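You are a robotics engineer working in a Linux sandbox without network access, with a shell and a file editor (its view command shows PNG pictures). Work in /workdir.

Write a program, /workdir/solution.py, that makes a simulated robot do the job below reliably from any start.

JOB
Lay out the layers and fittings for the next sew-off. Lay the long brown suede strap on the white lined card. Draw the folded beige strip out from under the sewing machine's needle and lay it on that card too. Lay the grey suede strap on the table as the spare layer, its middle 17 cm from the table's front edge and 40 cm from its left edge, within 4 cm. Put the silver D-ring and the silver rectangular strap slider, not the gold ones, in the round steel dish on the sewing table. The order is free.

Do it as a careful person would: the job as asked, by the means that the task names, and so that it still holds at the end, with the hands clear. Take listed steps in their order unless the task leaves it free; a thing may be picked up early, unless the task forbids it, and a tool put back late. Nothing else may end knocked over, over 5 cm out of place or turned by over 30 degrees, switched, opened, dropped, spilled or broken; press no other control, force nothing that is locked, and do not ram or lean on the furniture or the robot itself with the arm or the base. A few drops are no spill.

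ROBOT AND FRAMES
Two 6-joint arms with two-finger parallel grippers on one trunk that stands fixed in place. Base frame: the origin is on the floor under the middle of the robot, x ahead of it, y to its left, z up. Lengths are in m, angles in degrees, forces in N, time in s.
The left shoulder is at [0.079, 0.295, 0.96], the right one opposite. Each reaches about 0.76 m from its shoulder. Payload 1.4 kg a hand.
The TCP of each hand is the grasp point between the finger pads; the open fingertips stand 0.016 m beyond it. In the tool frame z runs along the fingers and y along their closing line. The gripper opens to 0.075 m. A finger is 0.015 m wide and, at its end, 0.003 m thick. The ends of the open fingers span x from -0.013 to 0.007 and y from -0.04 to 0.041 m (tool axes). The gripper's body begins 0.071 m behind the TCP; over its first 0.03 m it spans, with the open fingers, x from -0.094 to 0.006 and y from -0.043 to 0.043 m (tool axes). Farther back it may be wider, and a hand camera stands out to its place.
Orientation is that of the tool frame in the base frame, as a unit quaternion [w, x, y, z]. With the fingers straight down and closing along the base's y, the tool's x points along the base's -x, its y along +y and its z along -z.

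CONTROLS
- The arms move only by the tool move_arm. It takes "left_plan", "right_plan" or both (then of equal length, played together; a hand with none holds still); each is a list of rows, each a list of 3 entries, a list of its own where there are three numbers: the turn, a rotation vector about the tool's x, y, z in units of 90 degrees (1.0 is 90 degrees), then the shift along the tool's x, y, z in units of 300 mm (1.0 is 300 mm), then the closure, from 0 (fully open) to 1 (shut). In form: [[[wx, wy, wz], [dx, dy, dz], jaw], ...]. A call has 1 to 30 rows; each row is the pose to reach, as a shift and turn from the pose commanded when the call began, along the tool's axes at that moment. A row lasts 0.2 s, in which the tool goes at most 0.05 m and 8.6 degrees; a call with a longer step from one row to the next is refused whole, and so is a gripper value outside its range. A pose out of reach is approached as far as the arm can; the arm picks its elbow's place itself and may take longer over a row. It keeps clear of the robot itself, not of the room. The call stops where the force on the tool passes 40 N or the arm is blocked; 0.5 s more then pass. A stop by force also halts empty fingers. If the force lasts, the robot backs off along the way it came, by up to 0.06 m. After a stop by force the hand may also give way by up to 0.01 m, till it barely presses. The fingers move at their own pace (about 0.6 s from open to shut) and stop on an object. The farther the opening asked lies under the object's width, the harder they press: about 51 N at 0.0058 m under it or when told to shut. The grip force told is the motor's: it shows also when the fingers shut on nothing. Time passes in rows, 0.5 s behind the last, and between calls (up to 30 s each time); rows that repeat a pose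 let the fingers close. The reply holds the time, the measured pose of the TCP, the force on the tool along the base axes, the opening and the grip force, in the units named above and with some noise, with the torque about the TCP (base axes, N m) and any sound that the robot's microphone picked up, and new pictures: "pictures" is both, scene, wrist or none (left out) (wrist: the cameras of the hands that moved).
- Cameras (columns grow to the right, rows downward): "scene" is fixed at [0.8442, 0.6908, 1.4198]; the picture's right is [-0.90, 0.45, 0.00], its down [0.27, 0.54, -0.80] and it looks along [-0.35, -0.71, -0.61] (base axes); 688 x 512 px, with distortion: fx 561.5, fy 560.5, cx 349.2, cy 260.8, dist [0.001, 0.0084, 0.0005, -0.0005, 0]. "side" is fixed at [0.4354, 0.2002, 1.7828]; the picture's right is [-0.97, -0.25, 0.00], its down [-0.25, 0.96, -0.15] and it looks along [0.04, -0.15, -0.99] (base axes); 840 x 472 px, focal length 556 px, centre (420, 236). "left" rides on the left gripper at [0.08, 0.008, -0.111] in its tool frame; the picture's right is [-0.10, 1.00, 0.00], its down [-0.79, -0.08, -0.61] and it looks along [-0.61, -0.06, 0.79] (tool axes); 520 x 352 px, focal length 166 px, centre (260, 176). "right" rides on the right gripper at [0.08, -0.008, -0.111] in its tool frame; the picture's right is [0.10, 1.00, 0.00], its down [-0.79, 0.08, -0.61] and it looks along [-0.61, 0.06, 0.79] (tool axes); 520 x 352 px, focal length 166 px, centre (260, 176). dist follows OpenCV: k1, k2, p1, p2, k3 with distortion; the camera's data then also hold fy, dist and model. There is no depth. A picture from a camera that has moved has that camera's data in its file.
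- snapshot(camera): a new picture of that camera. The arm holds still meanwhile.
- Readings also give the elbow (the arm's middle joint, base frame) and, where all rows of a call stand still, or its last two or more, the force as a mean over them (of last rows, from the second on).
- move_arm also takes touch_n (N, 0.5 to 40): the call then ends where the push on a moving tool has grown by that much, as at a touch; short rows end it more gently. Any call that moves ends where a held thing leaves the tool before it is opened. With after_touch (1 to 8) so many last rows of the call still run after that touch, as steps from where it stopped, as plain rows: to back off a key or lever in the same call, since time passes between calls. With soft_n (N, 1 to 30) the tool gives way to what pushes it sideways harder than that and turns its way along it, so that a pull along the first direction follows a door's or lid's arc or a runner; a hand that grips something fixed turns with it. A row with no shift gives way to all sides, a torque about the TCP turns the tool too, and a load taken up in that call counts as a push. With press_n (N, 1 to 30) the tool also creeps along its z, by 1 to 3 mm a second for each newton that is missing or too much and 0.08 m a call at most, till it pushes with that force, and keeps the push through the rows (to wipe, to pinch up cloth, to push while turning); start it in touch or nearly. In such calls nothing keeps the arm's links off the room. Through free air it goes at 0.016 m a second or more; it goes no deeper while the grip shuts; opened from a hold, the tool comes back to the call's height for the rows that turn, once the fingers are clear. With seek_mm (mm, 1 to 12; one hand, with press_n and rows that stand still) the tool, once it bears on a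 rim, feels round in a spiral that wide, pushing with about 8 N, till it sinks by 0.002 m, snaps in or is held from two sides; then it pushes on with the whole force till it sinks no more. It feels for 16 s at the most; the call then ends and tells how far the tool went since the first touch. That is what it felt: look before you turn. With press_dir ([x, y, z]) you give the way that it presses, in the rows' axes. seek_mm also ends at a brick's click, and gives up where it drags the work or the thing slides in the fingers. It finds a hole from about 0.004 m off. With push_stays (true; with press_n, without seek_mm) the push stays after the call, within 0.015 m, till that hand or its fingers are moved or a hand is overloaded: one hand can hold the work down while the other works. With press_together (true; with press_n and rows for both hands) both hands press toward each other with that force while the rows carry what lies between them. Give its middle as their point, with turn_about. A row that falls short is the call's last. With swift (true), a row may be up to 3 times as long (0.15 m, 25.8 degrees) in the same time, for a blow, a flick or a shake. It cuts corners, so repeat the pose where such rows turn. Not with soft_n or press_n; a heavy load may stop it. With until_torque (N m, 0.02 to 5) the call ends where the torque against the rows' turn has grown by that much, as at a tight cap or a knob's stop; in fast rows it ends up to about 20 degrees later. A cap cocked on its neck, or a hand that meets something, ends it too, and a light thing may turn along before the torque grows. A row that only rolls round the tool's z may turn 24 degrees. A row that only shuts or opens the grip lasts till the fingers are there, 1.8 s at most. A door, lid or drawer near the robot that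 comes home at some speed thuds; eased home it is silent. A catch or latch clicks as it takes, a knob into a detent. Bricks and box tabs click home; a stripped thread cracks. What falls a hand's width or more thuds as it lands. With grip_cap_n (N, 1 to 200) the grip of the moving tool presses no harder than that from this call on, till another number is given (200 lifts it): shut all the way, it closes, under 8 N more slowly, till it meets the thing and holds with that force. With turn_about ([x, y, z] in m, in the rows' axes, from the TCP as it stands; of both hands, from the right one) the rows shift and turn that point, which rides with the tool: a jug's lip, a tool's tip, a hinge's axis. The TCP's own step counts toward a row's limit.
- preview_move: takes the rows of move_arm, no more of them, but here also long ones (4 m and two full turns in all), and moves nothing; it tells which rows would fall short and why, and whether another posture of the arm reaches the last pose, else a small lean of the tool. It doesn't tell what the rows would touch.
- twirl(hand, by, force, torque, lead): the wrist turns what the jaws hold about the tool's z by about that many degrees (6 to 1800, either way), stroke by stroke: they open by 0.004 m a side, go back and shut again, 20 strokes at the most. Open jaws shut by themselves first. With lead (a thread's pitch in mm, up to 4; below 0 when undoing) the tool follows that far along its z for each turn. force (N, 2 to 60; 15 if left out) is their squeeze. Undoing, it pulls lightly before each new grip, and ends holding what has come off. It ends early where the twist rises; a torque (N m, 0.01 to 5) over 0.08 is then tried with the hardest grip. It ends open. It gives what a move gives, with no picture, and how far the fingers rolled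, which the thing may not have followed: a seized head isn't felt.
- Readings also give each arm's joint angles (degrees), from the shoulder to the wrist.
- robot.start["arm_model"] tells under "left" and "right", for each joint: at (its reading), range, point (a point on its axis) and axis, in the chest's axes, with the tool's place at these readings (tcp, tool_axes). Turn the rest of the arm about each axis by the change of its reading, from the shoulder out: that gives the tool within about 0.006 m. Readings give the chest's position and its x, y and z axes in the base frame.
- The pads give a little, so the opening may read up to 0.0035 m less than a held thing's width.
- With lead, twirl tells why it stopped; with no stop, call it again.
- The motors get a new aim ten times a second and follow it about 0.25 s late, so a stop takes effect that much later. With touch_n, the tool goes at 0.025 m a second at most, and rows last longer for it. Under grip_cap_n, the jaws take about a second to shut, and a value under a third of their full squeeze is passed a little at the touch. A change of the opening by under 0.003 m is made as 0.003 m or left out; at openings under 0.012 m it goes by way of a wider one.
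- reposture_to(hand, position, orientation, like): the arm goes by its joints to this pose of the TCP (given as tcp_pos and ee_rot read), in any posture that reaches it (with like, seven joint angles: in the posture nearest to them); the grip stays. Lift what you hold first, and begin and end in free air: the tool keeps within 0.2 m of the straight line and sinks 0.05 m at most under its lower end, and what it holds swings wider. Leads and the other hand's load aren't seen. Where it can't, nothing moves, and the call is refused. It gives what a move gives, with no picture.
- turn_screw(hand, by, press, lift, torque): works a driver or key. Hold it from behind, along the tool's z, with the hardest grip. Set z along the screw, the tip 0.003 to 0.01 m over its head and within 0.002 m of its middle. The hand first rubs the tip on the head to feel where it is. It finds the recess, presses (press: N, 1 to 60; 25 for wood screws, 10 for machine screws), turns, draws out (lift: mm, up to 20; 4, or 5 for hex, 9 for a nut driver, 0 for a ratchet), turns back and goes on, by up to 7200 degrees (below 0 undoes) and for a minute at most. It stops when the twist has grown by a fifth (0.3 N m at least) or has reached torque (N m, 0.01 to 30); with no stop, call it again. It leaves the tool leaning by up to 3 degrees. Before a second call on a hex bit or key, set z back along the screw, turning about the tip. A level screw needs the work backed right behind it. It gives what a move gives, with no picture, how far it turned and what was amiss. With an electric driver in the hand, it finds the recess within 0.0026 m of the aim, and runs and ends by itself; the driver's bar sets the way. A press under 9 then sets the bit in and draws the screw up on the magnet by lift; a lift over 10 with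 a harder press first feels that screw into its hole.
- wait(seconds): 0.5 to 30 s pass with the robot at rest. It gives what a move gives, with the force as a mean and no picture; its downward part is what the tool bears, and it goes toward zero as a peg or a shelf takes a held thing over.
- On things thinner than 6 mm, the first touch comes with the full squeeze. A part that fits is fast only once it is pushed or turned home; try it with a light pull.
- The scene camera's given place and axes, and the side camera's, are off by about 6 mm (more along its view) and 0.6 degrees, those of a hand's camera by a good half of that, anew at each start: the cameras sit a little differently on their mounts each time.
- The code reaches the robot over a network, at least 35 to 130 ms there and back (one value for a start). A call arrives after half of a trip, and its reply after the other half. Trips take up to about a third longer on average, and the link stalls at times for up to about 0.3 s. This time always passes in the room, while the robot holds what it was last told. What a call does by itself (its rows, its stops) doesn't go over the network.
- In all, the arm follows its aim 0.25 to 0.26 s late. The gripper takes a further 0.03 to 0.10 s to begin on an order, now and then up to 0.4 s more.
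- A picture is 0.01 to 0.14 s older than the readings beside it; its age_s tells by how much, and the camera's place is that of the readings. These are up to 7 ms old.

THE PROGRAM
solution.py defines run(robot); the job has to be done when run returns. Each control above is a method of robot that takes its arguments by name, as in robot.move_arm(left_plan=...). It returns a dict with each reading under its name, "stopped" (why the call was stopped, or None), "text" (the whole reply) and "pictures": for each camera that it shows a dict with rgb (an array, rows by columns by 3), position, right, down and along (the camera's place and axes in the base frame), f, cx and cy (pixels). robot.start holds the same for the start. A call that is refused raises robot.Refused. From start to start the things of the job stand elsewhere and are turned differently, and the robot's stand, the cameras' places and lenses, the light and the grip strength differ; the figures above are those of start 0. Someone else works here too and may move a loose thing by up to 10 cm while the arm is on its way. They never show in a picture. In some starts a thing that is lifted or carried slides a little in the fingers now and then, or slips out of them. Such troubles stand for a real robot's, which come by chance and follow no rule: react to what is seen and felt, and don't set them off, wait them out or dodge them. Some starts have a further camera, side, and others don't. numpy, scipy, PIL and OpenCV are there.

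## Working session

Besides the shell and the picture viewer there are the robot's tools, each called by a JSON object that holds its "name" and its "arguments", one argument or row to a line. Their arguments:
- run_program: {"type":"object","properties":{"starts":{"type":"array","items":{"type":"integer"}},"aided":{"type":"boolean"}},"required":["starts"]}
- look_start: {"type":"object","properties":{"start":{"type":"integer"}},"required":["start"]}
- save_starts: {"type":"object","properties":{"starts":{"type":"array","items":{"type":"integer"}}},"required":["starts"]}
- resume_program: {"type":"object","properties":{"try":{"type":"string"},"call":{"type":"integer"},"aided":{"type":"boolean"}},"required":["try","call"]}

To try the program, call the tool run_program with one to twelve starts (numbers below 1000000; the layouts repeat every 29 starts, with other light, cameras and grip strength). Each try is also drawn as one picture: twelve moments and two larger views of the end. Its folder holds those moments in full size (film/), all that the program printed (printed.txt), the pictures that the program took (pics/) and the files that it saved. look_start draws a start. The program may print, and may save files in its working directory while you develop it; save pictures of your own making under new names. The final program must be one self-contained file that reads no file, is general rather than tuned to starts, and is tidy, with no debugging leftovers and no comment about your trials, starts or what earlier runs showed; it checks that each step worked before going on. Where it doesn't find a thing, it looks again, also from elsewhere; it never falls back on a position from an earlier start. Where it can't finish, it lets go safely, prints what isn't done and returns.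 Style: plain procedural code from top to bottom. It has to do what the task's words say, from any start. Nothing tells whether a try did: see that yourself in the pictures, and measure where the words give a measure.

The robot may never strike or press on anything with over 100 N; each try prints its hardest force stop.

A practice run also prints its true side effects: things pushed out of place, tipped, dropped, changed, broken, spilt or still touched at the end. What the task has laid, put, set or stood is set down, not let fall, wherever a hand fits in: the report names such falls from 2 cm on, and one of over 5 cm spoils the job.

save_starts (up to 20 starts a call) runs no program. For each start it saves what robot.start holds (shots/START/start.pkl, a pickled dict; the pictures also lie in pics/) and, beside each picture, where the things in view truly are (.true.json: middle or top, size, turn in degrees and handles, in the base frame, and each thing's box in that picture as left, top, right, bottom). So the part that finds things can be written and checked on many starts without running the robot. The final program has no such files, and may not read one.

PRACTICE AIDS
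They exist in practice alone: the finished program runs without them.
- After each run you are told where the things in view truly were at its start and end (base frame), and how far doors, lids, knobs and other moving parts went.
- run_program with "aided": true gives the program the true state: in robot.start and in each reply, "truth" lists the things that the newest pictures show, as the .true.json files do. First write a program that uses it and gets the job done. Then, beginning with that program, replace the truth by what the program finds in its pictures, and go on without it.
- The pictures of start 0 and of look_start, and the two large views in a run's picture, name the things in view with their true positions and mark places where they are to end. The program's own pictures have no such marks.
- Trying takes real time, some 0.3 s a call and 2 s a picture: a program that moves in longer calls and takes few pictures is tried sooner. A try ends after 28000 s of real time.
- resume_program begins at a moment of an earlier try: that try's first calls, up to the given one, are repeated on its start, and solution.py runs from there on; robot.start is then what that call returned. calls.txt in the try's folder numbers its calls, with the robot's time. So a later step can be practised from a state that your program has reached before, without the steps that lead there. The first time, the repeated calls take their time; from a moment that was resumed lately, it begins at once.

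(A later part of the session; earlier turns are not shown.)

```bash
cd /workdir/dev && cat p1_base.py p2_see.py
```

```text
"""Lay out the suede layers and the silver fittings on the sewing table.

The hand cameras first survey the table, which also shows how far each hand truly is from its
readings. Each thing is then looked at from close by, pinched, carried low, set down and checked.
Lengths are in m and angles in radians; a "place" is (x, y, yaw) in the base frame.
"""
import cv2
import numpy as np
from scipy.spatial import KDTree
from scipy.spatial.transform import Rotation, Slerp

DEG = np.pi / 180
UP = np.array([0.0, 0.0, 1.0])
HANDS = ("left", "right")

# The table and the things on it. Table axes start at its front left corner, x going back, y left.
TABLE_Z = 0.76
TABLE_SIZE = (0.85, 1.52)
SPARE_SPOT = (0.17, -0.40)
BED_Z = TABLE_Z + 0.061
DISH_RADIUS, DISH_HEIGHT, DISH_FLOOR = 0.075, 0.042, 0.014
CARD, BROWN, GREY, STRIP = "card", "brown strap", "grey strap", "beige strip"
RING, SLIDER, DISH, TABLE = "D-ring", "strap slider", "dish", "table"
FITTINGS = (RING, SLIDER)
DESTINATION = {RING: DISH, SLIDER: DISH, BROWN: CARD, GREY: TABLE, STRIP: CARD}
COVERS = {CARD: (BROWN, STRIP), BROWN: (STRIP,)}
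SIZE = {CARD: (0.127, 0.076), BROWN: (0.150, 0.045), GREY: (0.150, 0.045), STRIP: (0.126, 0.038),
        RING: (0.031, 0.025), SLIDER: (0.036, 0.031), DISH: (0.150, 0.150)}
RING_WAIST = (0, -0.003)  # where the D-ring is widest
TOP = {CARD: 0.001, BROWN: 0.002, GREY: 0.002, STRIP: 0.014, RING: 0.002, SLIDER: 0.002, DISH: DISH_HEIGHT, TABLE: 0}

# The sewing machine's bed, head, tension dial and pillar, as boxes (low and high corner) in the axes of
# the strip's near end: x runs along the strip to the needle, z is the height above the floor.
MACHINE = "machine"
MACHINE_BOXES = np.array([[[-0.027, -0.295, 0.76], [0.17, 0.085, BED_Z]], [[0.036, -0.295, 0.875], [0.13, 0.04, 1.15]],
                          [[0.012, -0.055, 0.908], [0.05, -0.021, 0.944]], [[0.002, -0.36, 0.76], [0.13, -0.075, 1.1]]])

# The strip is taken in two steps. Held by its fold, it is slid along the bed till it is clear of the needle;
# then it is pinched on its flat part and lifted off. Each step has the distances from the strip's end that
# will do, the best tilt and opening of the hand, and its path (how far toward the table's front, how far up).
DRAW = {"depths": np.arange(0, 0.015, 0.002), "tilt": 62 * DEG, "gap": 0.062,
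        "path": ((0.035, 0.016), (0.095, 0.016), (0.070, 0.004))}
LIFT = {"depths": (0.026, 0.030, 0.034), "tilt": 44 * DEG, "gap": 0.075, "path": ((0.02, 0.025), (0.085, 0.031))}

# Brightness, blueness and redness, as logarithms of the ratio to the table top's.
COLOUR = {CARD: (0.10, 0.30, -0.07), BROWN: (-0.78, -0.41, 0.33), GREY: (-0.29, 0.09, -0.015),
          TABLE: (0.7, -0.15, 0.02)}
COLOUR_WEIGHT = np.array([0.6, 2.5, 4.0], np.float32)
SHADOW_PROOF = np.array([[0.35, -0.37, 0], [0, 2.5, 0], [0, 0, 4.0]], np.float32)

LEAST_SCORE = {CARD: 0.3, BROWN: 0.4, GREY: 0.35, STRIP: 0.35, RING: 0.6, SLIDER: 0.6, DISH: 0.55, MACHINE: 0.35}
LEAST_SCORE_IN_DISH = {"expected": 0.42, "unexpected": 0.54}

# Each hand's survey: a spot's distance from the front edge and from the arm's foot toward the other arm,
# the camera's distance from it, and the hand's heading toward the other arm and its tilt, in degrees.
SURVEY = [(0.10, -0.15, 0.34, -20, 0), (0.12, 0.0, 0.23, 50, 0), (0.10, 0.14, 0.22, -45, 0), (0.12, 0.30, 0.32, 20, 0),
          (0.30, 0.22, 0.36, 10, 20)]

# The shelf that carries the arms (middle, half size), and the hand in tool axes.
SHELF = np.array([[0.028, 0.0, 0.83], [0.128, 0.43, 0.032]])
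CAMERA = np.array([0.08, 0.0, -0.111])
TIP_CORNERS = np.array([[0.0055, -0.0395, 0.016], [0.0055, 0.0395, 0.016]])
TIP = np.array([0.0, 0.0, 0.016])
WRIST = np.array([-0.044, 0.0, -0.183])
FULL_GAP, EMPTY_GAP = 0.075, 0.0003
FULL_SQUEEZE, FOLD_SQUEEZE = 200, 6  # in N; the strip's fold is held without crushing it, or it may catch on a finger
TILTS = np.arange(-25, 46, 5) * DEG
PARKED = np.radians([-35, 8, 88, 78, 90, 0])
STEADY_BEND = 35 * DEG  # with a straighter elbow the arm sways and misjudges forces
JOINTS = [0, 1, 3, 4, 5, 6]
FINGER_BALLS = np.array([[-0.003, 0.003, 0.008, 0.009], [-0.007, 0.008, -0.012, 0.015], [-0.015, 0.012, -0.035, 0.021],
                         [-0.005, 0.02, -0.057, 0.018], [-0.042, 0.02, -0.058, 0.02], [-0.08, 0.02, -0.058, 0.018]])
HAND_BALLS = np.array([[-0.015, 0.022, -0.083, 0.026], [-0.073, 0.022, -0.083, 0.026], [-0.044, 0.005, -0.125, 0.034],
                       [0.03, 0.005, -0.125, 0.022], [0.082, 0.012, -0.122, 0.022]])


# ---------------------------------------------------------------- geometry

def turn(vector):
    return Rotation.from_rotvec(vector).as_matrix()


def turn_vector(matrix):
    return Rotation.from_matrix(matrix).as_rotvec()


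def wrap(angle, period=2 * np.pi):
    return (angle + period / 2) % period - period / 2


def axes_of(place):
    return np.array([[np.cos(place[2]), np.sin(place[2])], [-np.sin(place[2]), np.cos(place[2])]])


def to_local(place, xy):
    return (np.asarray(xy)[..., :2] - place[:2]) @ axes_of(place).T


def to_base(place, xy):
    return np.asarray(xy) @ axes_of(place) + place[:2]


def at_height(xy, z):
    xy = np.asarray(xy)[..., :2]
    return np.concatenate([xy, np.broadcast_to(z, xy.shape[:-1])[..., None]], -1)


def box_distance(local, half):
    """Signed distance of points from a box that is centred on the origin."""
    over = np.abs(local) - half
    return np.linalg.norm(np.maximum(over, 0), axis=-1) + np.minimum(over.max(-1), 0)


def inside_table(table, xy):
    """How far points lie inside the table's outline."""
    half = np.array(TABLE_SIZE) / 2
    return -box_distance(to_local(table, xy) - half * [1, -1], half)


def footprint_distance(world, name, xy):
    """Signed distance of points from a thing's outline."""
    local = to_local(world[name], xy)
    return np.linalg.norm(local, axis=-1) - DISH_RADIUS if name == DISH else box_distance(local, np.array(SIZE[name]) / 2)


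# ---------------------------------------------------------------- the arms' kinematics

def read_arm(start, hand):
    """The arm's model in the base frame, with its errors still unknown."""
    model, chest = start["arm_model"][hand], np.array(start["chest position"])
    axes = np.array(model["axis"])[JOINTS]
    return {"at": np.radians(model["at"])[JOINTS], "range": np.radians(model["range"])[JOINTS],
            "point": np.array(model["point"])[JOINTS] + chest,
            "axis": axes / np.linalg.norm(axes, axis=1, keepdims=True),
            "tcp": model["tcp"] + chest, "tool": turn(turn_vector(np.transpose(model["tool_axes"]))),
            "joint error": np.zeros(6), "shift": np.zeros(3), "mount error": np.zeros(3)}


def forward(arm, joints, true=True):
    """TCP, tool axes, joint places and joint axes at rows of joint readings: truly, or as read."""
    change = np.atleast_2d(joints) - arm["at"] + true * arm["joint error"]
    rotation = np.tile(np.eye(3), (len(change), 1, 1))
    shift = np.tile(true * arm["shift"], (len(change), 1))
    points, axes = [], []
    for j in range(6):
        points.append(rotation @ arm["point"][j] + shift)
        axes.append(rotation @ arm["axis"][j])
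        rotation = rotation @ turn(change[:, j, None] * arm["axis"][j])
        shift = points[-1] - rotation @ arm["point"][j]
    return rotation @ arm["tcp"] + shift, rotation @ arm["tool"], np.stack(points, 1), np.stack(axes, 1)


def inverse(arm, tips, tools, joints=None, bend=0.0):
    """Joint readings that truly bring the fingertips to these poses, and whether each is reached.

    Where a joint comes to its end, or the elbow to this least bend, the hand's direction gives way before its place does.
    """
    tools = np.reshape(tools, (-1, 3, 3))
    if joints is None:
        wrists = tips + tools @ WRIST - arm["point"][0]
        joints = np.tile(np.radians([0, 40, 75, 45, 90, 0]), (len(tools), 1))
        joints[:, 0] = np.arctan2(wrists[:, 1], wrists[:, 0]) * arm["axis"][0, 2]
    low, high = arm["range"].T + np.radians([[3, 3, 16, 4, 8, 4], [-3, -3, -12, -4, -8, -4]])
    low[2] = max(low[2], bend)
    for _ in range(25):
        tcp, tool, points, axes = forward(arm, joints)
        reached = tcp + tool @ TIP
        miss = np.c_[tips - reached, 0.05 * turn_vector(tools @ tool.transpose(0, 2, 1))]
        jacobian = np.concatenate([np.cross(axes, reached[:, None] - points), 0.05 * axes], 2)
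        for _ in range(2):
            step = np.linalg.solve(jacobian @ jacobian.transpose(0, 2, 1) + 1e-4 * np.eye(6), jacobian @ miss[..., None])[..., 0]
            jacobian[(joints <= low) & (step < 0) | (joints >= high) & (step > 0)] = 0
        joints = np.clip(joints + step / np.maximum(1, 2 * np.abs(step).max(1, keepdims=True)), low, high)
    return joints, np.linalg.norm(miss, axis=1) < 0.0004


def hand_axes(heading, tilt, lean=0.0):
    """Tool axes: fingers down and closing across the heading, then tilted ahead and leant sideways."""
    angles = np.stack(np.broadcast_arrays(heading, lean, -np.asarray(tilt)), -1)
    return Rotation.from_euler("ZXY", angles).as_matrix() @ np.diag([-1.0, 1.0, -1.0])


def body_spheres(arm, joints, gap=FULL_GAP, load=()):
    """Centres and radii of balls that cover the load, hand, forearm and upper arm at rows of joint readings."""
    tcp, tool, points, axes = forward(arm, joints)
    half = np.vstack([FINGER_BALLS + [0, gap / 2, 0, 0], HAND_BALLS])
    balls = np.vstack([*load, half, half * [1, -1, 1, 1]])
    hand = tcp[:, None] + balls[:, :3] @ tool.transpose(0, 2, 1)
    wrist = points[:, 4, None] + axes[:, 4, None] * arm["axis"][0, 2] * np.array([[0.03], [-0.02]])
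    share = np.linspace(0, 1, 6)[:, None]
    links = [points[:, j, None] * share + points[:, j + 1, None] * (1 - share) for j in (2, 1)]
    return np.concatenate([hand, wrist, *links], 1), np.concatenate([balls[:, 3], [0.04] * 2, [0.045] * 12])


# ---------------------------------------------------------------- pictures

def log_colours(rgb):
    logs = np.log(cv2.GaussianBlur(rgb.astype(np.float32), (0, 0), 0.5) + 4)
    bright = logs[..., :2].mean(-1)
    return np.stack([bright, logs[..., 2] - bright, logs[..., 0] - logs[..., 1]], -1)


def develop(world, name, shot):
    """A distortion-free picture, with its colours told relative to the table top's."""
    rgb = np.asarray(shot["rgb"])
    if shot.get("dist") is not None:
        lens = np.array([[shot["f"], 0, shot["cx"] - 0.5], [0, shot.get("fy", shot["f"]), shot["cy"] - 0.5], [0, 0, 1]])
        plain = lens.copy()
        plain[1, 1] = shot["f"]
        maps = cv2.initUndistortRectifyMap(lens, np.array(shot["dist"], float), None, plain, rgb.shape[1::-1], cv2.CV_32FC1)
        rgb = cv2.remap(rgb, *maps, cv2.INTER_LINEAR, borderMode=cv2.BORDER_REPLICATE)
    picture = {"name": name, "f": shot["f"], "centre": np.array([shot["cx"], shot["cy"]]) - 0.5,
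               "position": np.array(shot["position"]), "colours": log_colours(rgb),
               "axes": np.column_stack([shot["right"], shot["down"], shot["along"]])}
    if name in HANDS:
        tcp, tool = read_pose(world, name)
        picture.update(position=(picture["position"] - tcp) @ tool, axes=tool.T @ picture["axes"], joints=joints_of(world, name))
    picture["free"] = free_pixels(world, picture)
    sample = cv2.blur(picture["colours"], (4, 4))[::4, ::4].reshape(-1, 3)
    weight = np.exp(3 * np.minimum(sample[:, 0], np.percentile(sample[:, 0], 90)))
    weight *= picture["free"][::4, ::4].ravel()
    if TABLE in world:
        rows, columns = np.mgrid[:rgb.shape[0]:4, :rgb.shape[1]:4]
        spots = on_plane(camera_of(world, picture), np.c_[columns.ravel(), rows.ravel()], TABLE_Z)
        weight *= 0.02 + (inside_table(world[TABLE], spots) > 0.02) * (to_local(world[TABLE], spots)[:, 0] < 0.3)
    counts, blues, reds = np.histogram2d(sample[:, 1], sample[:, 2], (60, 60), ((-1.2, -0.2), (-0.15, 0.45)), weights=weight)
    blue, red = np.unravel_index(cv2.GaussianBlur(counts, (0, 0), 1.5).argmax(), counts.shape)
    near = (np.abs(sample[:, 1] - blues[blue]) < 0.06) & (np.abs(sample[:, 2] - reds[red]) < 0.04)
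    picture["colours"] -= np.average(sample, 0, weights=weight * near + 1e-9).astype(np.float32)
    return picture


def joints_of(world, hand):
    return np.radians(world["reading"][hand + "_joint angles"])[JOINTS]


def read_pose(world, hand):
    w, x, y, z = world["reading"][hand + "_ee_rot"]
    return np.array(world["reading"][hand + "_tcp_pos"]), Rotation.from_quat([x, y, z, w]).as_matrix()


def free_pixels(world, picture):
    """0 where the robot itself stands in the picture, else 1."""
    camera, free = camera_of(world, picture), np.ones(picture["colours"].shape[:2], np.uint8)
    for hand in HANDS:
        (centres,), radii = body_spheres(world["arms"][hand], joints_of(world, hand), world["reading"][hand + "_finger_gap"])
        for (x, y), depth, radius in zip(project(camera, centres), (centres - camera["position"]) @ camera["axes"][:, 2], radii):
            if depth > 1.5 * radius:
                cv2.circle(free, (int(x), int(y)), int(5 + camera["f"] * radius / depth), 0, -1)
    grid = np.stack(np.meshgrid([-1, 1], np.linspace(-1, 1, 15), [-1, 1]), -1).reshape(-1, 3)
    corners = project(camera, SHELF[0] + grid * (SHELF[1] + 0.01))
    corners = corners[corners[:, 0] > -5000].astype(np.int32)
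    if len(corners):
        cv2.fillConvexPoly(free, cv2.convexHull(corners), 0)
    return free


def camera_of(world, picture):
    """Where the picture's camera truly stood, as far as its errors are known."""
    if picture["name"] in HANDS:
        arm = world["arms"][picture["name"]]
        (tcp,), (rotation,) = forward(arm, picture["joints"])[:2]
        position = tcp + rotation @ (picture["position"] + arm["mount error"])
    else:
        error = world["camera errors"][picture["name"]]
        rotation, position = turn(error[:3]), picture["position"] + error[3:]
    return {"position": position, "axes": rotation @ picture["axes"], "f": picture["f"], "centre": picture["centre"]}


def project(camera, points):
    local = (points - camera["position"]) @ camera["axes"]
    ahead = local[..., 2:] > 0.01
    return np.where(ahead, camera["f"] * local[..., :2] / np.where(ahead, local[..., 2:], 1) + camera["centre"], -1e4)


def on_plane(camera, pixels, z):
    rays = at_height((pixels - camera["centre"]) / camera["f"], 1.0) @ camera["axes"].T
    length = (z - camera["position"][2]) / np.minimum(rays[..., 2], -1e-3)
    return camera["position"] + rays * length[..., None]


def sample_at(picture, pixels):
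    """The colours at a grid of pixels, and whether each lies in the picture and clear of the robot."""
    pixels = np.clip(pixels, -1e4, 1e4).astype(np.float32)
    colours = cv2.remap(picture["colours"], pixels, None, cv2.INTER_LINEAR, borderMode=cv2.BORDER_REPLICATE)
    return colours, cv2.remap(picture["free"], pixels, None, cv2.INTER_NEAREST) > 0


def top_view(world, picture, frame, low, high, step, z):
    """The picture laid onto a level plane: columns run along the frame's x, rows along its y."""
< truncated lines 291-296 >
...],
            "camera": camera}


def pixel_size(camera, points):
    """The length of level ground that one pixel covers at these points."""
    rays = points - camera["position"]
    depth = np.maximum(rays @ camera["axes"][:, 2], 1e-3)
    return depth / camera["f"] * np.sqrt(np.linalg.norm(rays, axis=-1) / np.abs(rays[..., 2]))


def smooth(image, sigma):
    """A wide Gaussian blur, done at a smaller size."""
    small = cv2.resize(image, None, fx=min(1, 3 / sigma), fy=min(1, 3 / sigma), interpolation=cv2.INTER_AREA)
    return cv2.resize(cv2.GaussianBlur(small, (0, 0), min(sigma, 3)), image.shape[1::-1])


def table_view(world, picture, near, reach, step, z):
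    """A top view round a spot, or of the table's front half, with shading and shadows taken out."""
    table = world[TABLE]
    middle = (0.22, -0.64) if near is None else to_local(table, near)
    half = np.array((0.26, 0.66) if near is None else (reach, reach))
    view = top_view(world, picture, table, middle - half, middle + half, step, z)
    colours, shade = view["colours"], 0
    view["seen"] &= inside_table(table, view["points"]) > -0.8 * (z - TABLE_Z)
    view["seen"] &= pixel_size(view["camera"], view["points"]) < 0.007
    for low, high in (((-0.7, -0.15, -0.04), (0.3, 0.07, 0.05)), ((-0.15, -0.05, -0.025), (0.2, 0.04, 0.025))):
        bare = view["seen"] & ((cv2.blur(colours - shade, (3, 3)) > low) & (cv2.blur(colours - shade, (3, 3)) < high)).all(-1)
        weight = bare.astype(np.float32)
        shade = smooth(colours * weight[..., None], 0.025 / step) / (smooth(weight, 0.025 / step)[..., None] + 0.005)
    view["colours"] = colours - shade
    return view


# ---------------------------------------------------------------- finding things

def is_bare(colours):
    return ((colours > (-0.5, -0.12, -0.06)) & (colours < (0.4, 0.1, 0.06))).all(-1)


def best_fit(view, evidence, shape, reach, period, last=None):
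    """Slide and turn a shape over the evidence; gives the best place, or the last if nearly as good, and its score."""
    size = int(reach / view["step"])
    grid = np.stack(np.meshgrid(*[np.arange(-size, size + 1) * view["step"]] * 2), -1)
    padded = np.pad(evidence.astype(np.float32), size)
    angles, corner = np.arange(0, period, 12 * DEG), np.zeros(2, int)
    for _ in range(2):
        scores = np.array([cv2.matchTemplate(padded, shape(to_local(np.array([0, 0, a]), grid)).astype(np.float32), cv2.TM_CCORR)
                           for a in angles])
        best, *cell = np.unravel_index(scores.argmax(), scores.shape)
        place = np.append(view["points"][tuple(corner + cell)][:2], angles[best] + view["yaw"])
        corner = np.maximum(np.array(cell) - 6, 0)
        padded = padded[corner[0]:cell[0] + 7 + 2 * size, corner[1]:cell[1] + 7 + 2 * size]
        angles = angles[best] + np.arange(-9, 9.1, 1.5) * DEG
    if last is not None and (shape(to_local(last, view["points"])) * evidence).sum() > scores.max() - 0.12:
        place = last
    return place, float(scores.max())


def colour_evidence(view, name):
    """1 where the view has the thing's colour, -1 on bare table, 0 where something else hides both."""
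    colours = cv2.GaussianBlur(view["shaded" if name == STRIP else "colours"], (0, 0), 0.002 / view["step"])
    if name == STRIP:
        pink = colours[..., 2] + 0.3 * colours[..., 1]
        telling = (pink < 0.11) & (colours[..., 0] > -0.9) & (colours[..., 1] < 0.08) & view["seen"]
        return np.clip(pink / 0.012 - 1.6, -1, 1) * telling
    colours, wanted = colours @ SHADOW_PROOF, COLOUR[name] @ SHADOW_PROOF
    share = colours @ wanted / (wanted @ wanted)
    apart = np.linalg.norm(colours - np.clip(share, 0, 1.1)[..., None] * wanted, axis=-1)
    return np.clip(4 * share - 2, -1, 1) * (apart < 0.1 + 0.2 * np.linalg.norm(wanted)) * view["seen"]


def find_sheet(world, picture, name, near=None):
    """The card or a layer: a rectangle of its own colour, in part hidden by the layers that may lie on it."""
    view = table_view(world, picture, near, 0.2, 0.003 if near is None else 0.002, TABLE_Z + TOP[name])
    view["seen"] &= ~behind_dish(world, view)
    evidence, half = colour_evidence(view, name), np.array(SIZE[name]) / 2
    if name == STRIP:
        evidence = evidence * ~on_offcuts(world, view)
    own, covered = evidence > 0.5, np.zeros(evidence.shape, bool)
    for cover in COVERS.get(name, ()):
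        if near is not None and cover in world and CARD in world and footprint_distance(world, CARD, world[cover]) < 0.03:
            covered |= ~own & (colour_evidence(view, cover) > 0) & (footprint_distance(world, cover, view["points"]) < 0.04)

    def shape(local):
        distance = box_distance(local, half)
        return np.clip(0.5 - distance / view["step"], 0, 1) * view["step"] ** 2 / (4 * half.prod())

    last = world.get(name) if name == CARD else None
    place, score = best_fit(view, np.where(covered, 0.05, evidence), shape, 0.085, np.pi, last)
    local = to_local(place, view["points"])
    distance = box_distance(local, half)
    inner, lane = distance < 0, own & (box_distance(local, half * [2, 1]) < 0)
    if not (own & inner).any():
        return {"place": place, "score": 0.0}
    if name == STRIP:  # its end curls up, so it looks longer than it is
        place[:2] = to_base(place, (local[lane][:, 0].mean(), 0))
    score = (score + 0.45 * covered[inner].mean()) / max(view["seen"][inner].mean(), 0.6)
    score -= (own | (inside_table(world[TABLE], view["points"]) < 0))[(distance > 0.008) & (distance < 0.02)].mean()
    return {"place": place, "score": float(min(score, 0.25 + 5 * own[inner].mean()))}


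def rides_along(world, first, second):
    """Whether what shows at the fingertips has gone along with the hand from one picture to the next, or stayed behind."""
    camera, (tip, tool) = camera_of(world, first), tip_pose(world["arms"][first["name"]], first["joints"])
    grid = np.stack(np.meshgrid(np.arange(-0.06, 0.08, 0.001), np.arange(-0.035, 0.035, 0.001)), -1)
    pixels = project(camera, tip + at_height(grid, 0) @ tool.T)
    spots = on_plane(camera, pixels, tip[2] - 0.005)
    samples = [sample_at(first, pixels), sample_at(second, pixels), sample_at(second, project(camera_of(world, second), spots))]
    clear = np.all([free for _, free in samples], 0) & (np.linalg.norm(spots - tip, axis=-1) < 0.13)
    edges = [np.array(np.gradient(cv2.GaussianBlur(colours * COLOUR_WEIGHT, (0, 0), 2), axis=(0, 1)))[:, clear]
             for colours, _ in samples]
    before, riding, lying = (each / (np.linalg.norm(each) + 0.05) for each in edges)
    say("  rides", np.round([(before * riding).sum(), (before * lying).sum()], 2), clear.sum(), np.round([np.linalg.norm(e) for e in edges], 2))
    return (before * riding).sum() > max(0.3, (before * lying).sum() + 0.05)


def behind_dish(world, view):
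    """Where the dish stands in a view, or hides what is behind it."""
    if DISH not in world:
        return np.zeros(view["seen"].shape, bool)
    rays = view["camera"]["position"] - view["points"]
    rim = view["points"] + rays * (TABLE_Z + DISH_HEIGHT - view["points"][..., 2:]) / rays[..., 2:]
    return np.minimum(footprint_distance(world, DISH, rim), footprint_distance(world, DISH, view["points"]) + 0.015) < 0


def find_offcuts(world, pictures):
    """The spots of the table on which other beige suede lies."""
    views = [table_view(world, picture, None, 0, 0.004, TABLE_Z + TOP[BROWN]) for picture in pictures]
    evidence = sum(colour_evidence(view, STRIP) / pixel_size(view["camera"], view["points"]) ** 2 for view in views)
    return views[0]["points"][cv2.medianBlur((evidence > 0).astype(np.uint8), 3) > 0][:, :2]


def on_offcuts(world, view):
    return KDTree(np.vstack([world["offcuts"], (0, 0)])).query(view["points"][..., :2], distance_upper_bound=0.01)[0] < 0.01


def find_strip_end(world, pictures):
    """The strip's near end: beige at the height of the machine's bed in all the pictures, with the olive bed round it.

    Glare on the bed is told from the strip by being bluer. Views from low in front count less, as they tell
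    the end's distance badly; those past the machine's head don't count.
    """
    table, step, suede, around, total = world[TABLE], 0.002, 0, 0, 0.005
    for picture in pictures:
        view = top_view(world, picture, table, (0.2, -1.3), (0.6, -0.2), step, BED_Z + 0.0075)
        rays = view["camera"]["position"] - view["points"]
        back, left = np.moveaxis(rays[..., :2] @ axes_of(table).T / rays[..., 2:], -1, 0)
        weight = view["seen"] * (back < np.maximum(0.03, 0.9 * left)) / (1 + 4 * back ** 2)
        weight = weight * np.minimum(1, 0.002 / pixel_size(view["camera"], view["points"])) ** 2
        bright, blue = view["colours"][..., 0], cv2.blur(view["colours"], (3, 3))[..., 1]
        beige = np.maximum(colour_evidence(view, STRIP), 0) * np.clip(5 * bright + 2.2, 0, 1) * np.clip(-25 * blue - 1.5, 0, 1)
        olive = np.clip(-10 * blue - 0.5, 0.3, 1)
        suede, around, total = suede + weight * beige, around + weight * (1 - beige) * olive, total + weight
    x, y = np.meshgrid(*[np.arange(-0.07, 0.0701, step)] * 2)
    lane = np.abs(y) < SIZE[STRIP][1] / 2
    inner, ahead = lane & (x >= 0) & (x < 0.04), lane & (x < -0.01)
    outer = (x > -0.018) & (x < 0.03) & (np.abs(y) < 0.04) & ~inner
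    shares = [cv2.filter2D(image / total, -1, mask / mask.sum())
              for image, mask in ((suede, inner), (around, outer), (suede, ahead))]
    scores = shares[0] * shares[1] * (1 - shares[2]) ** 2
    if MACHINE in world:
        scores *= box_distance(to_local(world[MACHINE], view["points"]) + (0.03, 0), (0.06, 0.04)) < 0
    cell = np.unravel_index(scores.argmax(), scores.shape)
    return {"place": np.append(view["points"][cell][:2], table[2]), "score": scores[cell]}


def find_dish(world, picture, near=None):
    """The dish, seen from well above: a disc at the height of its rim, as blue as the card but darker or brighter."""
    view = table_view(world, picture, near, 0.25, 0.003, TABLE_Z + DISH_HEIGHT)
    rays = view["camera"]["position"] - view["points"]
    seen = view["seen"] & (rays[..., 2] > 0.42 * np.linalg.norm(rays, axis=-1))
    bright, blue, red = np.moveaxis(cv2.GaussianBlur(view["colours"], (0, 0), 1.0), -1, 0)
    steel = (blue > 0.09) & (red < 0.05) & (bright > -1.3) & (np.abs(bright - 0.05) > 0.08)
    bare = (blue < 0.06) & (bright > -0.6)

    def shape(local):
        radius = np.linalg.norm(local, axis=-1)
        disc, rim = radius < DISH_RADIUS - 0.002, (radius > DISH_RADIUS + 0.003) & (radius < DISH_RADIUS + 0.02)
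        return 0.7 * disc / disc.sum() - 0.3 * rim / rim.sum()

    place, score = best_fit(view, (steel * 1.0 - bare) * seen, shape, 0.1, 0.1, world.get(DISH) if near is not None else None)
    hidden = ~seen & (inside_table(world[TABLE], view["points"]) > 0)
    return {"place": place, "score": score / max(1 - np.abs(shape(to_local(place, view["points"])))[hidden].sum(), 0.6)}


def wire_distance(name, local):
    """Distance from the middle line of a fitting's wire."""
    x, y = local[..., 0], local[..., 1]
    if name == SLIDER:
        frame = np.abs(box_distance(local, np.array([0.0122, 0.0097])) - 0.004)
        return np.minimum(frame, np.hypot(x, np.maximum(np.abs(y) - 0.0137, 0)))
    bow = np.hypot(x, np.maximum(y + 0.003, 0)) - 0.0138
    return np.abs(np.maximum(bow, -0.0107 - y))


def fit_wire(view, evidence, name):
    """The place where a fitting's wire suits a small view best, and the correlation there."""
    blur = float(np.hypot(0.0014, 0.7 * pixel_size(view["camera"], view["points"].mean((0, 1)))))

    def shape(local):
        wire, disc = np.exp(-0.5 * (wire_distance(name, local) / blur) ** 2), np.linalg.norm(local, axis=-1) < 0.025
        wire = (wire - wire[disc].mean()) * disc
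        return wire / np.linalg.norm(wire)

    place, score = best_fit(view, evidence, shape, 0.025, 2 * np.pi if name == RING else np.pi)
    patch = evidence[np.linalg.norm(to_local(place, view["points"]), axis=-1) < 0.025]
    return {"place": place, "score": float(score / (np.linalg.norm(patch - patch.mean()) + 0.3))}


def find_fittings(world, picture, near=None):
    """The best silver D-ring and the best silver slider on the table, by name. Gold is told by being much yellower."""
    view = table_view(world, picture, near, 0.14, 0.001, TABLE_Z + TOP[RING])
    levels = np.clip(view["colours"] * 100 + 160, 0, 255).astype(np.uint8)
    apart = (levels - cv2.medianBlur(levels, 21).astype(np.float32)) / 100
    evidence = np.minimum(np.abs(apart[..., 0]) + 1.5 * np.maximum(apart[..., 1], 0), 0.5) * view["seen"]
    radius = np.hypot(*np.meshgrid(*[np.arange(-28, 29) * 0.001] * 2))
    hoop, around = (radius > 0.009) & (radius < 0.019), (radius > 0.022) & (radius < 0.028)
    promise = cv2.filter2D(evidence, -1, hoop / hoop.sum()) - cv2.filter2D(evidence, -1, around / around.sum())
    bare = view["seen"] & is_bare(cv2.blur(view["colours"], (5, 5)))
    promise[cv2.filter2D(bare.astype(np.float32), -1, around / around.sum()) < 0.45] = 0
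    promise[pixel_size(view["camera"], view["points"]) > 0.0025] = 0
    found = {}
    for _ in range(6):
        row, column = np.unravel_index(promise.argmax(), promise.shape)
        if promise[row, column] < 0.005:
            break
        cv2.circle(promise, (int(column), int(row)), 22, 0, -1)
        window = np.s_[max(row - 32, 0):row + 33, max(column - 32, 0):column + 33]
        fits = {name: fit_wire(dict(view, points=view["points"][window]), evidence[window], name) for name in FITTINGS}
        name = max(fits, key=lambda key: fits[key]["score"])
        wire = wire_distance(name, to_local(fits[name]["place"], view["points"][window])) < 0.003
        say("CAND", name, fits[name], view["colours"][window][wire].mean(0), pixel_size(view["camera"], view["points"][row, column])) if "cands" in world else 0
        bright, blue, _ = view["colours"][window][wire].mean(0)
        if bright > -0.8 and blue > -0.05 and (name not in found or fits[name]["score"] > found[name]["score"]):
            found[name] = fits[name]
    return found


def find_in_dish(world, picture, name):
    """A fitting on the dish's shiny floor, apart from the other fitting: thin lines, be they bright or dark."""
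    view = table_view(world, picture, world[DISH], 0.08, 0.001, TABLE_Z + DISH_FLOOR + TOP[name])
    bright, disc = view["colours"][..., 0].copy(), cv2.getStructuringElement(cv2.MORPH_ELLIPSE, (7, 7))
    lines = cv2.morphologyEx(bright, cv2.MORPH_CLOSE, disc) - cv2.morphologyEx(bright, cv2.MORPH_OPEN, disc)
    floor = view["seen"] & (footprint_distance(world, DISH, view["points"]) < -0.016)
    other = FITTINGS[name == RING]
    if other in world:
        floor &= footprint_distance(world, other, view["points"]) > 0.003
    return fit_wire(view, np.minimum(lines, 0.4) * floor, name)
```

```bash
cd /workdir/dev && cat p4_move.py p5_plan.py
```

```text
# ---------------------------------------------------------------- planning poses and paths

def room_around(world, centres, radii):
    """The least distance of each pose's balls from the table, the shelf, the dish and the machine."""
    eased = centres + 0.015 * UP * (radii < 0.016)[:, None]
    distances = [np.maximum(eased[..., 2] - TABLE_Z, -inside_table(world[TABLE], centres)),
                 box_distance(centres - SHELF[0], SHELF[1])]
    if DISH in world:
        radius = np.linalg.norm(centres[..., :2] - world[DISH][:2], axis=-1)
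        distances.append(np.hypot(radius - DISH_RADIUS + 0.002, np.maximum(centres[..., 2] - TABLE_Z - DISH_HEIGHT, 0)))
    if MACHINE in world:
        local = at_height(to_local(world[MACHINE], centres), 0)
        for (low, high), heights in zip(MACHINE_BOXES, (eased, centres, centres, centres)):
            distances.append(box_distance(local + heights * UP - (low + high) / 2, (high - low) / 2))
    else:
        distances.append(np.maximum(0.3 - to_local(world[TABLE], centres)[..., 0], centres[..., 2] - 1.15))
    return (np.min(distances, 0) - radii).min(-1)


def pose_costs(world, hand, tips, tools, gap=FULL_GAP, margin=0.013):
    """How awkward each pose is: near the joints' limits or near something; infinite if it can't be taken."""
    arm = world["arms"][hand]
    joints, reached = inverse(arm, tips, tools)
    centres, radii = body_spheres(arm, joints, gap)
    own = np.linalg.norm(centres[:, :-14, None] - centres[:, None, -6:], axis=-1) - radii[:-14, None] - radii[-6:]
    room = np.minimum(room_around(world, centres, radii), own.min((1, 2)))
    slack = np.minimum(joints - arm["range"][:, 0], arm["range"][:, 1] - joints) - np.radians([0, 0, 15, 0, 10, 0])
    costs = np.maximum(1 - slack / np.radians([15, 15, 22, 15, 15, 15]), 0).sum(1)
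    costs += 12 * np.maximum(STEADY_BEND - joints[:, 2], 0)
    costs += 100 * np.maximum(margin - room, 0) + 200 * np.maximum(0.003 - room, 0)
    return np.where(reached & (room > -0.001), costs, np.inf)


def grid_of(*values):
    return [axis.ravel() for axis in np.meshgrid(*values, indexing="ij")]


def plan_look(world, hand, spot, distance, heading, tilt):
    """Cost and pose for seeing a spot ahead of the fingertips and past the shelf, as near to this heading and tilt as can be."""
    swings, tilts = grid_of(np.arange(-120, 121, 15) * DEG, np.arange(-20, 51, 10) * DEG)
    tools = hand_axes(heading + swings, tilts)
    sights = tools @ (distance * np.array([-0.29, 0, 0.957]))
    tips = spot - sights - tools @ (CAMERA - TIP)
    passing = spot + sights * (SHELF[:, 2].sum() - spot[2]) / sights[:, 2:]
    costs = pose_costs(world, hand, tips, tools, margin=0.035) + np.abs(swings) + 2 * np.abs(tilts - tilt)
    costs += 40 * np.maximum(0.07 - box_distance(passing - SHELF[0], SHELF[1]), 0)
    best = costs.argmin()
    return costs[best], tips[best], tools[best]


def plan_path(world, hand, goal, height):
    """Rows of joints on the way to the goal: straight and at this height, but bent up and back round what is in the way."""
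    arm, start, share = world["arms"][hand], joints_of(world, hand), np.linspace(0, 1, 41)[:, None]
    joints = start + share * (goal - start)
    tcps, tools = forward(arm, joints)[:2]
    swept, foot = tcps + tools @ TIP, arm["point"][0, :2]
    tips = swept[0] + share * (swept[-1] - swept[0])
    radius = np.linalg.norm(tips[:, :2] - foot, axis=1, keepdims=True)
    tips[:, :2] = foot + (tips[:, :2] - foot) * np.maximum(1, min(radius[0, 0], radius[-1, 0], 0.33) / radius)
    tips[:, 2] = np.maximum(tips[:, 2], TABLE_Z + height)
    centres, radii = body_spheres(arm, joints, gap_of(world, hand), world["load"])
    margin = np.minimum(0.016, np.min(room_around(world, centres[[0, -1]], radii) - 0.001 + 0.1 * np.c_[share, 1 - share], 1))
    amounts, detours = np.arange(0, 0.2, 0.005), []
    for way in (UP, np.append(-axes_of(world[TABLE])[0], 0.7)):
        clear = room_around(world, centres + (tips - swept)[:, None] + amounts[:, None, None, None] * way, radii) > margin
        needed = (amounts[clear.argmax(0)] - np.maximum(np.linalg.norm(tips[:, None] - tips, axis=-1) - 0.015, 0)).max(1)
        if clear.any(0).all():
            detours.append(needed[:, None] * way)
    if not detours:
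        raise RuntimeError("there is no clear path for the %s hand" % hand)
    detour = min(detours, key=lambda shifts: np.abs(shifts * [2, 2, 1]).max())
    say("  detour", detour[np.abs(detour).sum(1).argmax()].round(3)) if np.abs(detour).max() > 0.04 else 0
    return np.vstack([start, inverse(arm, tips + detour, tools, joints, min(start[2], goal[2], STEADY_BEND))[0], goal])


# ---------------------------------------------------------------- moving

def tip_pose(arm, joints):
    """Where the fingertips truly are at these joint readings, and the tool's axes."""
    (tcp,), (tool,) = forward(arm, joints)[:2]
    return tcp + tool @ TIP, tool


def pose_of(world, hand):
    return tip_pose(world["arms"][hand], joints_of(world, hand))


def send(world, hand, rows, **options):
    """Play rows on one hand; tells whether it got through all of them.

    If it didn't, its command is set to the pose that it comes to rest in.
    """
    robot = world["robot"]
    reading = world["reading"] = robot.move_arm(**{hand + "_plan": rows}, **options)
    if not reading["stopped"] and "out of reach" not in reading["text"]:
        return True
    say("SHORT", [line for line in reading["text"].split("\n") if "out of reach" in line])
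    wait(world, 2.0)
    rest, world["command"][hand] = world["reading"], joints_of(world, hand)
    world["reading"] = robot.reposture_to(hand=hand, position=rest[hand + "_tcp_pos"], orientation=rest[hand + "_ee_rot"],
                                          like=rest[hand + "_joint angles"])
    if reading["stopped"]:
        raise RuntimeError("the %s hand was stopped (%s)" % (hand, reading["stopped"]))
    return False


def follow(world, hand, path, step):
    """Lead the arm's command through rows of joint readings, easing in and out; tells whether it got through.

    A row goes one step at most, and less where the elbow is nearly straight.
    """
    path = np.vstack([world["command"][hand], path])
    tcps, tools = forward(world["arms"][hand], path, False)[:2]
    turns = np.linalg.norm(turn_vector(tools[1:] @ tools[:-1].transpose(0, 2, 1)), axis=1)
    bends = np.abs(np.diff(np.log(np.maximum(path[:, 2] / DEG - 10, 5))))
    lengths = np.max([np.linalg.norm(np.diff(tcps, axis=0), axis=1) / step, turns / min(8 * DEG, 6 * step), bends / 0.12], 0)
    progress = np.append(0, np.cumsum(lengths + 1e-6))
    stops = np.linspace(0, progress[-1], int(np.ceil(progress[-1] / 19)) + 1)
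    for first, last in zip(stops, stops[1:]):
        phases = np.linspace(0, np.pi, int(np.ceil((last - first) * np.pi / 2)) + 1)
        marks = np.minimum(first + (last - first) * (1 - np.cos(phases)) / 2, last)
        places = np.transpose([np.interp(marks, progress, column) for column in tcps.T])
        axes = Slerp(progress, Rotation.from_matrix(tools))(marks).as_matrix()
        spins, shifts = turn_vector(axes[0].T @ axes[1:]) / (90 * DEG), (places[1:] - places[0]) @ axes[0] / 0.3
        if not send(world, hand, [[spin, shift, world["jaw"][hand]] for spin, shift in zip(spins.tolist(), shifts.tolist())]):
            return False
    world["command"][hand] = path[-1]
    return True


def joints_for(world, hand, tip, tool):
    (joints,), _ = inverse(world["arms"][hand], tip, tool)
    if np.linalg.norm(tip_pose(world["arms"][hand], joints)[0] - tip) > 0.01:
        raise RuntimeError("the %s hand can't reach its pose" % hand)
    return joints


def slide(world, hand, tip, tool, step=0.015):
    """Command a straight move to a pose, which ends any pressing."""
    follow(world, hand, joints_for(world, hand, tip, tool), step)


def nudge(world, hand, tip, tool):
    """Add to the command what the soft joints fall short of a pose by, as far as their ranges allow."""
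    arm, command = world["arms"][hand], world["command"][hand]
    (now, axes), (aim, aim_axes) = pose_of(world, hand), tip_pose(arm, command)
    joints, _ = inverse(arm, aim + tip - now, tool @ axes.T @ aim_axes, command[None], min(command[2], STEADY_BEND))
    follow(world, hand, joints, 0.015)


def settle(world, hand, tip, tool, within):
    for _ in range(4):
        now, axes = pose_of(world, hand)
        if np.linalg.norm(tip - now) < within and np.linalg.norm(turn_vector(tool @ axes.T)) < 8 * within:
            return
        nudge(world, hand, tip, tool)
    if np.linalg.norm(tip - pose_of(world, hand)[0]) > within + 0.01:
        raise RuntimeError("the %s hand doesn't get to its pose" % hand)


def go_to(world, hand, joints, height, step):
    if not any(follow(world, hand, plan_path(world, hand, joints, height), step) for _ in range(3)):
        raise RuntimeError("the %s arm doesn't get through" % hand)


def travel(world, hand, tip, tool, height=0.06, within=0.02):
    """Go to a pose by a clear path, with the other arm out of the way."""
    other, joints = HANDS[hand == "left"], joints_for(world, hand, tip, tool)
    if not world["parked"][other]:
        park(world, other)
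    world["parked"][hand] = False
    go_to(world, hand, joints, height, 0.025 if world["load"] else 0.045)
    settle(world, hand, *tip_pose(world["arms"][hand], joints), within)


def park(world, hand):
    """Fold the arm away to its own side, well above the table."""
    go_to(world, hand, PARKED, 0.06, 0.048)
    world["parked"][hand] = True


def park_both(world):
    for hand in HANDS:
        if not world["parked"][hand]:
            attempt(park, world, hand)


def set_gap(world, hand, gap, squeeze=FULL_SQUEEZE):
    """Open or shut the fingers."""
    jaw = float(np.clip(1 - gap / FULL_GAP, 0, 1))
    if jaw != world["jaw"][hand]:
        world["jaw"][hand] = jaw
        send(world, hand, [[[0, 0, 0], [0, 0, 0], jaw]] * 2, grip_cap_n=squeeze)


def gap_of(world, hand):
    return world["reading"][hand + "_finger_gap"]


def touch_down(world, hand, tip, tool, below, above):
    """Sink to a pose in small steps till the hand stops following, within so much below and above the pose."""
    stalls, height = 0, pose_of(world, hand)[0][2] - tip[2]
    for _ in range(25):
        nudge(world, hand, tip + (height - 0.005) * UP, tool)
        before, height = height, pose_of(world, hand)[0][2] - tip[2]
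        lag = tip[2] + height - tip_pose(world["arms"][hand], world["command"][hand])[0][2]
        stalls = stalls + 1 if before - height < 0.0012 and lag > 0.004 else 0
        if height < -below or lag > 0.04 or height < above and stalls >= (1 if height < 0.002 else 2):
            break
    say("touch", (pose_of(world, hand)[0] - tip).round(4), stalls, round(lag, 3))
    return height


def ease_up(world, hand, tool, rise):
    """Stop pressing, and make sure that the hand has risen this little."""
    tip = pose_of(world, hand)[0] + rise * UP
    slide(world, hand, tip, tool)
    for _ in range(4):
        if pose_of(world, hand)[0][2] < tip[2] - 0.002:
            nudge(world, hand, tip, tool)


def back_off(world, hand, distance):
    """Draw the hand back along its fingers, or straight up where the arm can't do that."""
    tip, tool = pose_of(world, hand)
    for away in (tip - distance * tool[:, 2], tip + distance * UP, tip + distance / 3 * UP):
        if np.isfinite(pose_costs(world, hand, away[None], tool[None], gap_of(world, hand))[0]):
            slide(world, hand, away, tool)
            return settle(world, hand, away, tool, 0.02)


def wait(world, seconds):
    world["reading"] = world["robot"].wait(seconds=seconds)


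def take_picture(world, camera):
    """A new picture; a hand is first given time to stop swinging."""
    if camera in HANDS:
        wait(world, 1.0)
    return develop(world, camera, world["robot"].snapshot(camera=camera)["pictures"][camera])


# ---------------------------------------------------------------- choosing how to pinch and where to lay

def things_besides(world, name):
    return [other for other in SIZE if other != name and other in world]


def free_room(world, name, middles, yaw):
    """How far a thing would lie from other things and from the table's edge, with its middle at each spot."""
    grid = np.stack(np.meshgrid(np.linspace(-0.5, 0.5, 9), [-0.5, 0, 0.5]), -1).reshape(-1, 1, 2)
    points = middles + to_base(np.array([0, 0, yaw]), grid * SIZE[name])
    distances = [footprint_distance(world, other, points) for other in things_besides(world, name)]
    return np.min([inside_table(world[TABLE], points), *distances], (0, 1))


def goal_of(world, name):
    """Where a thing is to lie: its place, the height there, and how much its direction matters.

    The strip and the brown strap lie along the card, each on its own half, with their edges overlapping.
    """
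    table = world[TABLE]
    if name in FITTINGS:
        place = np.append(world[DISH][:2] + (0.022 if name == RING else -0.022) * axes_of(table)[1], 0)
        return {"place": place, "z": TABLE_Z + DISH_FLOOR, "aligned": 0}
    if name == GREY:
        shifts = np.transpose(grid_of(*[np.arange(-3, 4) * 0.006] * 2))
        middles = to_base(table, SPARE_SPOT + shifts)
        merits = np.minimum(free_room(world, GREY, middles, table[2]), 0.012) - 0.5 * np.linalg.norm(shifts, axis=1)
        return {"place": np.append(middles[merits.argmax()], table[2]), "z": TABLE_Z, "aligned": 1}
    other = to_local(world[CARD], world.get(STRIP if name == BROWN else BROWN, table))[1]
    across = -np.copysign(np.clip(0.030 - abs(other), 0.011, 0.016) if name == STRIP else 0.015, other)
    return {"place": np.append(to_base(world[CARD], (0, across)), world[CARD][2]), "z": TABLE_Z + TOP[CARD], "aligned": 4}


def choice(choices, costs):
    return {key: values[costs.argmin()] for key, values in dict(choices, cost=costs).items()}


def swings_to(world, hand, tools):
    return np.linalg.norm(turn_vector(tools @ pose_of(world, hand)[1].T), axis=1)


def pinch_choices(world, hand, name):
    """Ways to pinch a thing that lies on the table: a fitting by its sides, a layer across its width."""
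    place, fitting = world[name], name in FITTINGS
    if fitting:
        turns, skews, offsets, tilts = grid_of(np.arange(4) * 90 * DEG, np.arange(-30, 31, 15) * DEG, [0.0], TILTS)
    else:
        turns, skews, offsets, tilts = grid_of([0, np.pi], np.arange(-15, 16, 15) * DEG, np.arange(-2, 3) * 0.02, TILTS)
    tools = hand_axes(place[2] + turns + skews, tilts)
    tips = at_height(to_base(place, np.c_[offsets, 0 * offsets] + (RING_WAIST if name == RING else 0)), TABLE_Z)
    widths = np.abs(np.c_[np.sin(turns + skews), np.cos(turns + skews)]) @ (SIZE[name] if fitting else (0.015, SIZE[name][1]))
    gaps = np.minimum(widths + 0.022, FULL_GAP)
    costs = pose_costs(world, hand, tips, tools, gaps.mean()) + 0.05 * swings_to(world, hand, tools)
    costs += 2.5 * np.abs(skews) + 20 * np.abs(offsets) + 2 * (tilts - 5 * DEG) ** 2
    swept = tips[:, :2] + (np.linspace(-0.5, 0.5, 9)[:, None] * (gaps + 0.006))[..., None] * tools[:, :2, 1]
    costs += 100 * np.maximum(0.008 - inside_table(world[TABLE], swept).min(0), 0)
    for other in things_besides(world, name):
        room = footprint_distance(world, other, swept).min(0)
        if other == DISH:
            costs[room < 0.004] = np.inf
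        else:
            costs += np.clip(0.016 - room, 0, 0.02) * (60 if other == CARD else 150)
    return {"cost": costs, "tip": tips, "tool": tools, "tilt": tilts, "gap": gaps, "offset": offsets * np.cos(turns)}


def path_of(world, step):
    """The hand's shifts from where it pinches the strip in this step."""
    return [np.append(-drawn * axes_of(world[MACHINE])[0], lifted) for drawn, lifted in step["path"]]


def bed_choices(world, hand, step):
    """Ways to pinch the strip on the machine's bed, with the hand tilted so far that it clears the machine's head."""
    skews, tilts, depths = grid_of(np.arange(-40, 41, 5) * DEG, step["tilt"] + np.arange(-10, 17, 2) * DEG, step["depths"])
    tips = at_height(to_base(world["strip end"], np.c_[depths, 0 * depths]), world["bed level"] - 0.008 * (step is LIFT))
    tools = hand_axes(world[MACHINE][2] + skews, tilts)
    shallow = depths.max() - depths + SIZE[STRIP][1] / 2 * np.abs(np.sin(skews))
    costs = 1.5 * np.abs(skews) + (100 * shallow) ** 2 + 2 * np.abs(tilts - step["tilt"])
    costs += pose_costs(world, hand, tips, tools, step["gap"])
    costs += 0.3 * sum(pose_costs(world, hand, tips + shift, tools, 0.04) for shift in path_of(world, step))
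    if BROWN in world:  # the hand's camera passes low over the table, and may drag the strap off the card
        cameras = tips + tools @ (HAND_BALLS[-1, :3] - TIP) + np.array([0 * UP, *path_of(world, step)])[:, None]
        apart = np.hypot(np.maximum(footprint_distance(world, BROWN, cameras), 0), cameras[..., 2] - TABLE_Z)
        costs += 150 * np.maximum(0.044 - apart, 0).max(0)
    gaps, offsets = np.full(len(tips), step["gap"]), depths - SIZE[STRIP][0] / 2
    return {"cost": costs, "tip": tips, "tool": tools, "tilt": tilts, "gap": gaps, "offset": offsets}


def lay_choices(world, hand, goal, offset):
    """Ways to lay a thing that is held so far ahead of its middle."""
    turns, tilts, leans = grid_of(np.arange(0, 360, 10) * DEG, TILTS, np.array([-12, 0, 12]) * DEG)
    headings = goal["place"][2] + turns
    tools = hand_axes(headings, tilts, leans)
    tips = at_height(goal["place"][:2] + offset * np.c_[np.cos(headings), np.sin(headings)], goal["z"])
    costs = pose_costs(world, hand, tips, tools, 0.03) + 4 * np.abs(leans) + goal["aligned"] * np.abs(np.sin(turns))
    return {"cost": costs, "tip": tips, "tool": tools, "tilt": tilts, "heading": headings}


def plan_lay(world, hand, goal, pinch):
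    """The best way to lay what this pinch holds, keeping it as level as it lay."""
    lays = lay_choices(world, hand, goal, pinch["offset"])
    return choice(lays, lays["cost"] + 3 * np.abs(lays["tilt"] - pinch["tilt"]) + 0.1 * swings_to(world, hand, lays["tool"]))


def plan_pinch(world, name, hands=HANDS, step=None):
    """The best hand and pinch, on the table or for a step on the machine's bed.

    A pinch that can't go on to the thing's goal, or a hand that has failed at it, is taken only for want of a better one.
    """
    plans = []
    for hand in hands:
        pinches = bed_choices(world, hand, step) if step else pinch_choices(world, hand, name)
        lays = lay_choices(world, hand, goal_of(world, name), -0.02 if step else 0.0)
        tipped = (step is not DRAW) * np.abs(lays["tilt"] - pinches["tilt"][:, None])
        costs = pinches["cost"] + np.minimum((lays["cost"] + 3 * tipped).min(1), 8)
        costs += 0.2 * world["parked"][hand] + 0.6 * world["mishaps"].count((name, hand))
        plans.append(dict(choice(pinches, costs), hand=hand))
    pinch = min(plans, key=lambda plan: plan["cost"])
    say("pinch", name, pinch["hand"], "cost %.1f tilt %d offset %.3f" % (pinch["cost"], pinch["tilt"] / DEG, pinch["offset"]))
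    if not np.isfinite(pinch["cost"]):
        raise RuntimeError("no hand can get at the %s" % name)
    return pinch


def plan_stopover(world, hand, name, pinch):
    """A way to lay a held thing on a free spot of the table, as near to both arms as can be."""
    middles = to_base(world[TABLE], np.transpose(grid_of(np.arange(0.06, 0.21, 0.02), np.arange(-1.3, -0.1, 0.03))))
    middles = middles[free_room(world, name, middles, world[TABLE][2]) > 0.025]
    far = np.max([np.linalg.norm(middles - arm["point"][0, :2], axis=1) for arm in world["arms"].values()], 0)
    for middle in middles[far.argsort()[::3]]:
        lay = plan_lay(world, hand, {"place": np.append(middle, world[TABLE][2]), "z": TABLE_Z, "aligned": 4}, pinch)
        if lay["cost"] < 3:
            return lay
    raise RuntimeError("there is no free spot for the %s" % name)
```

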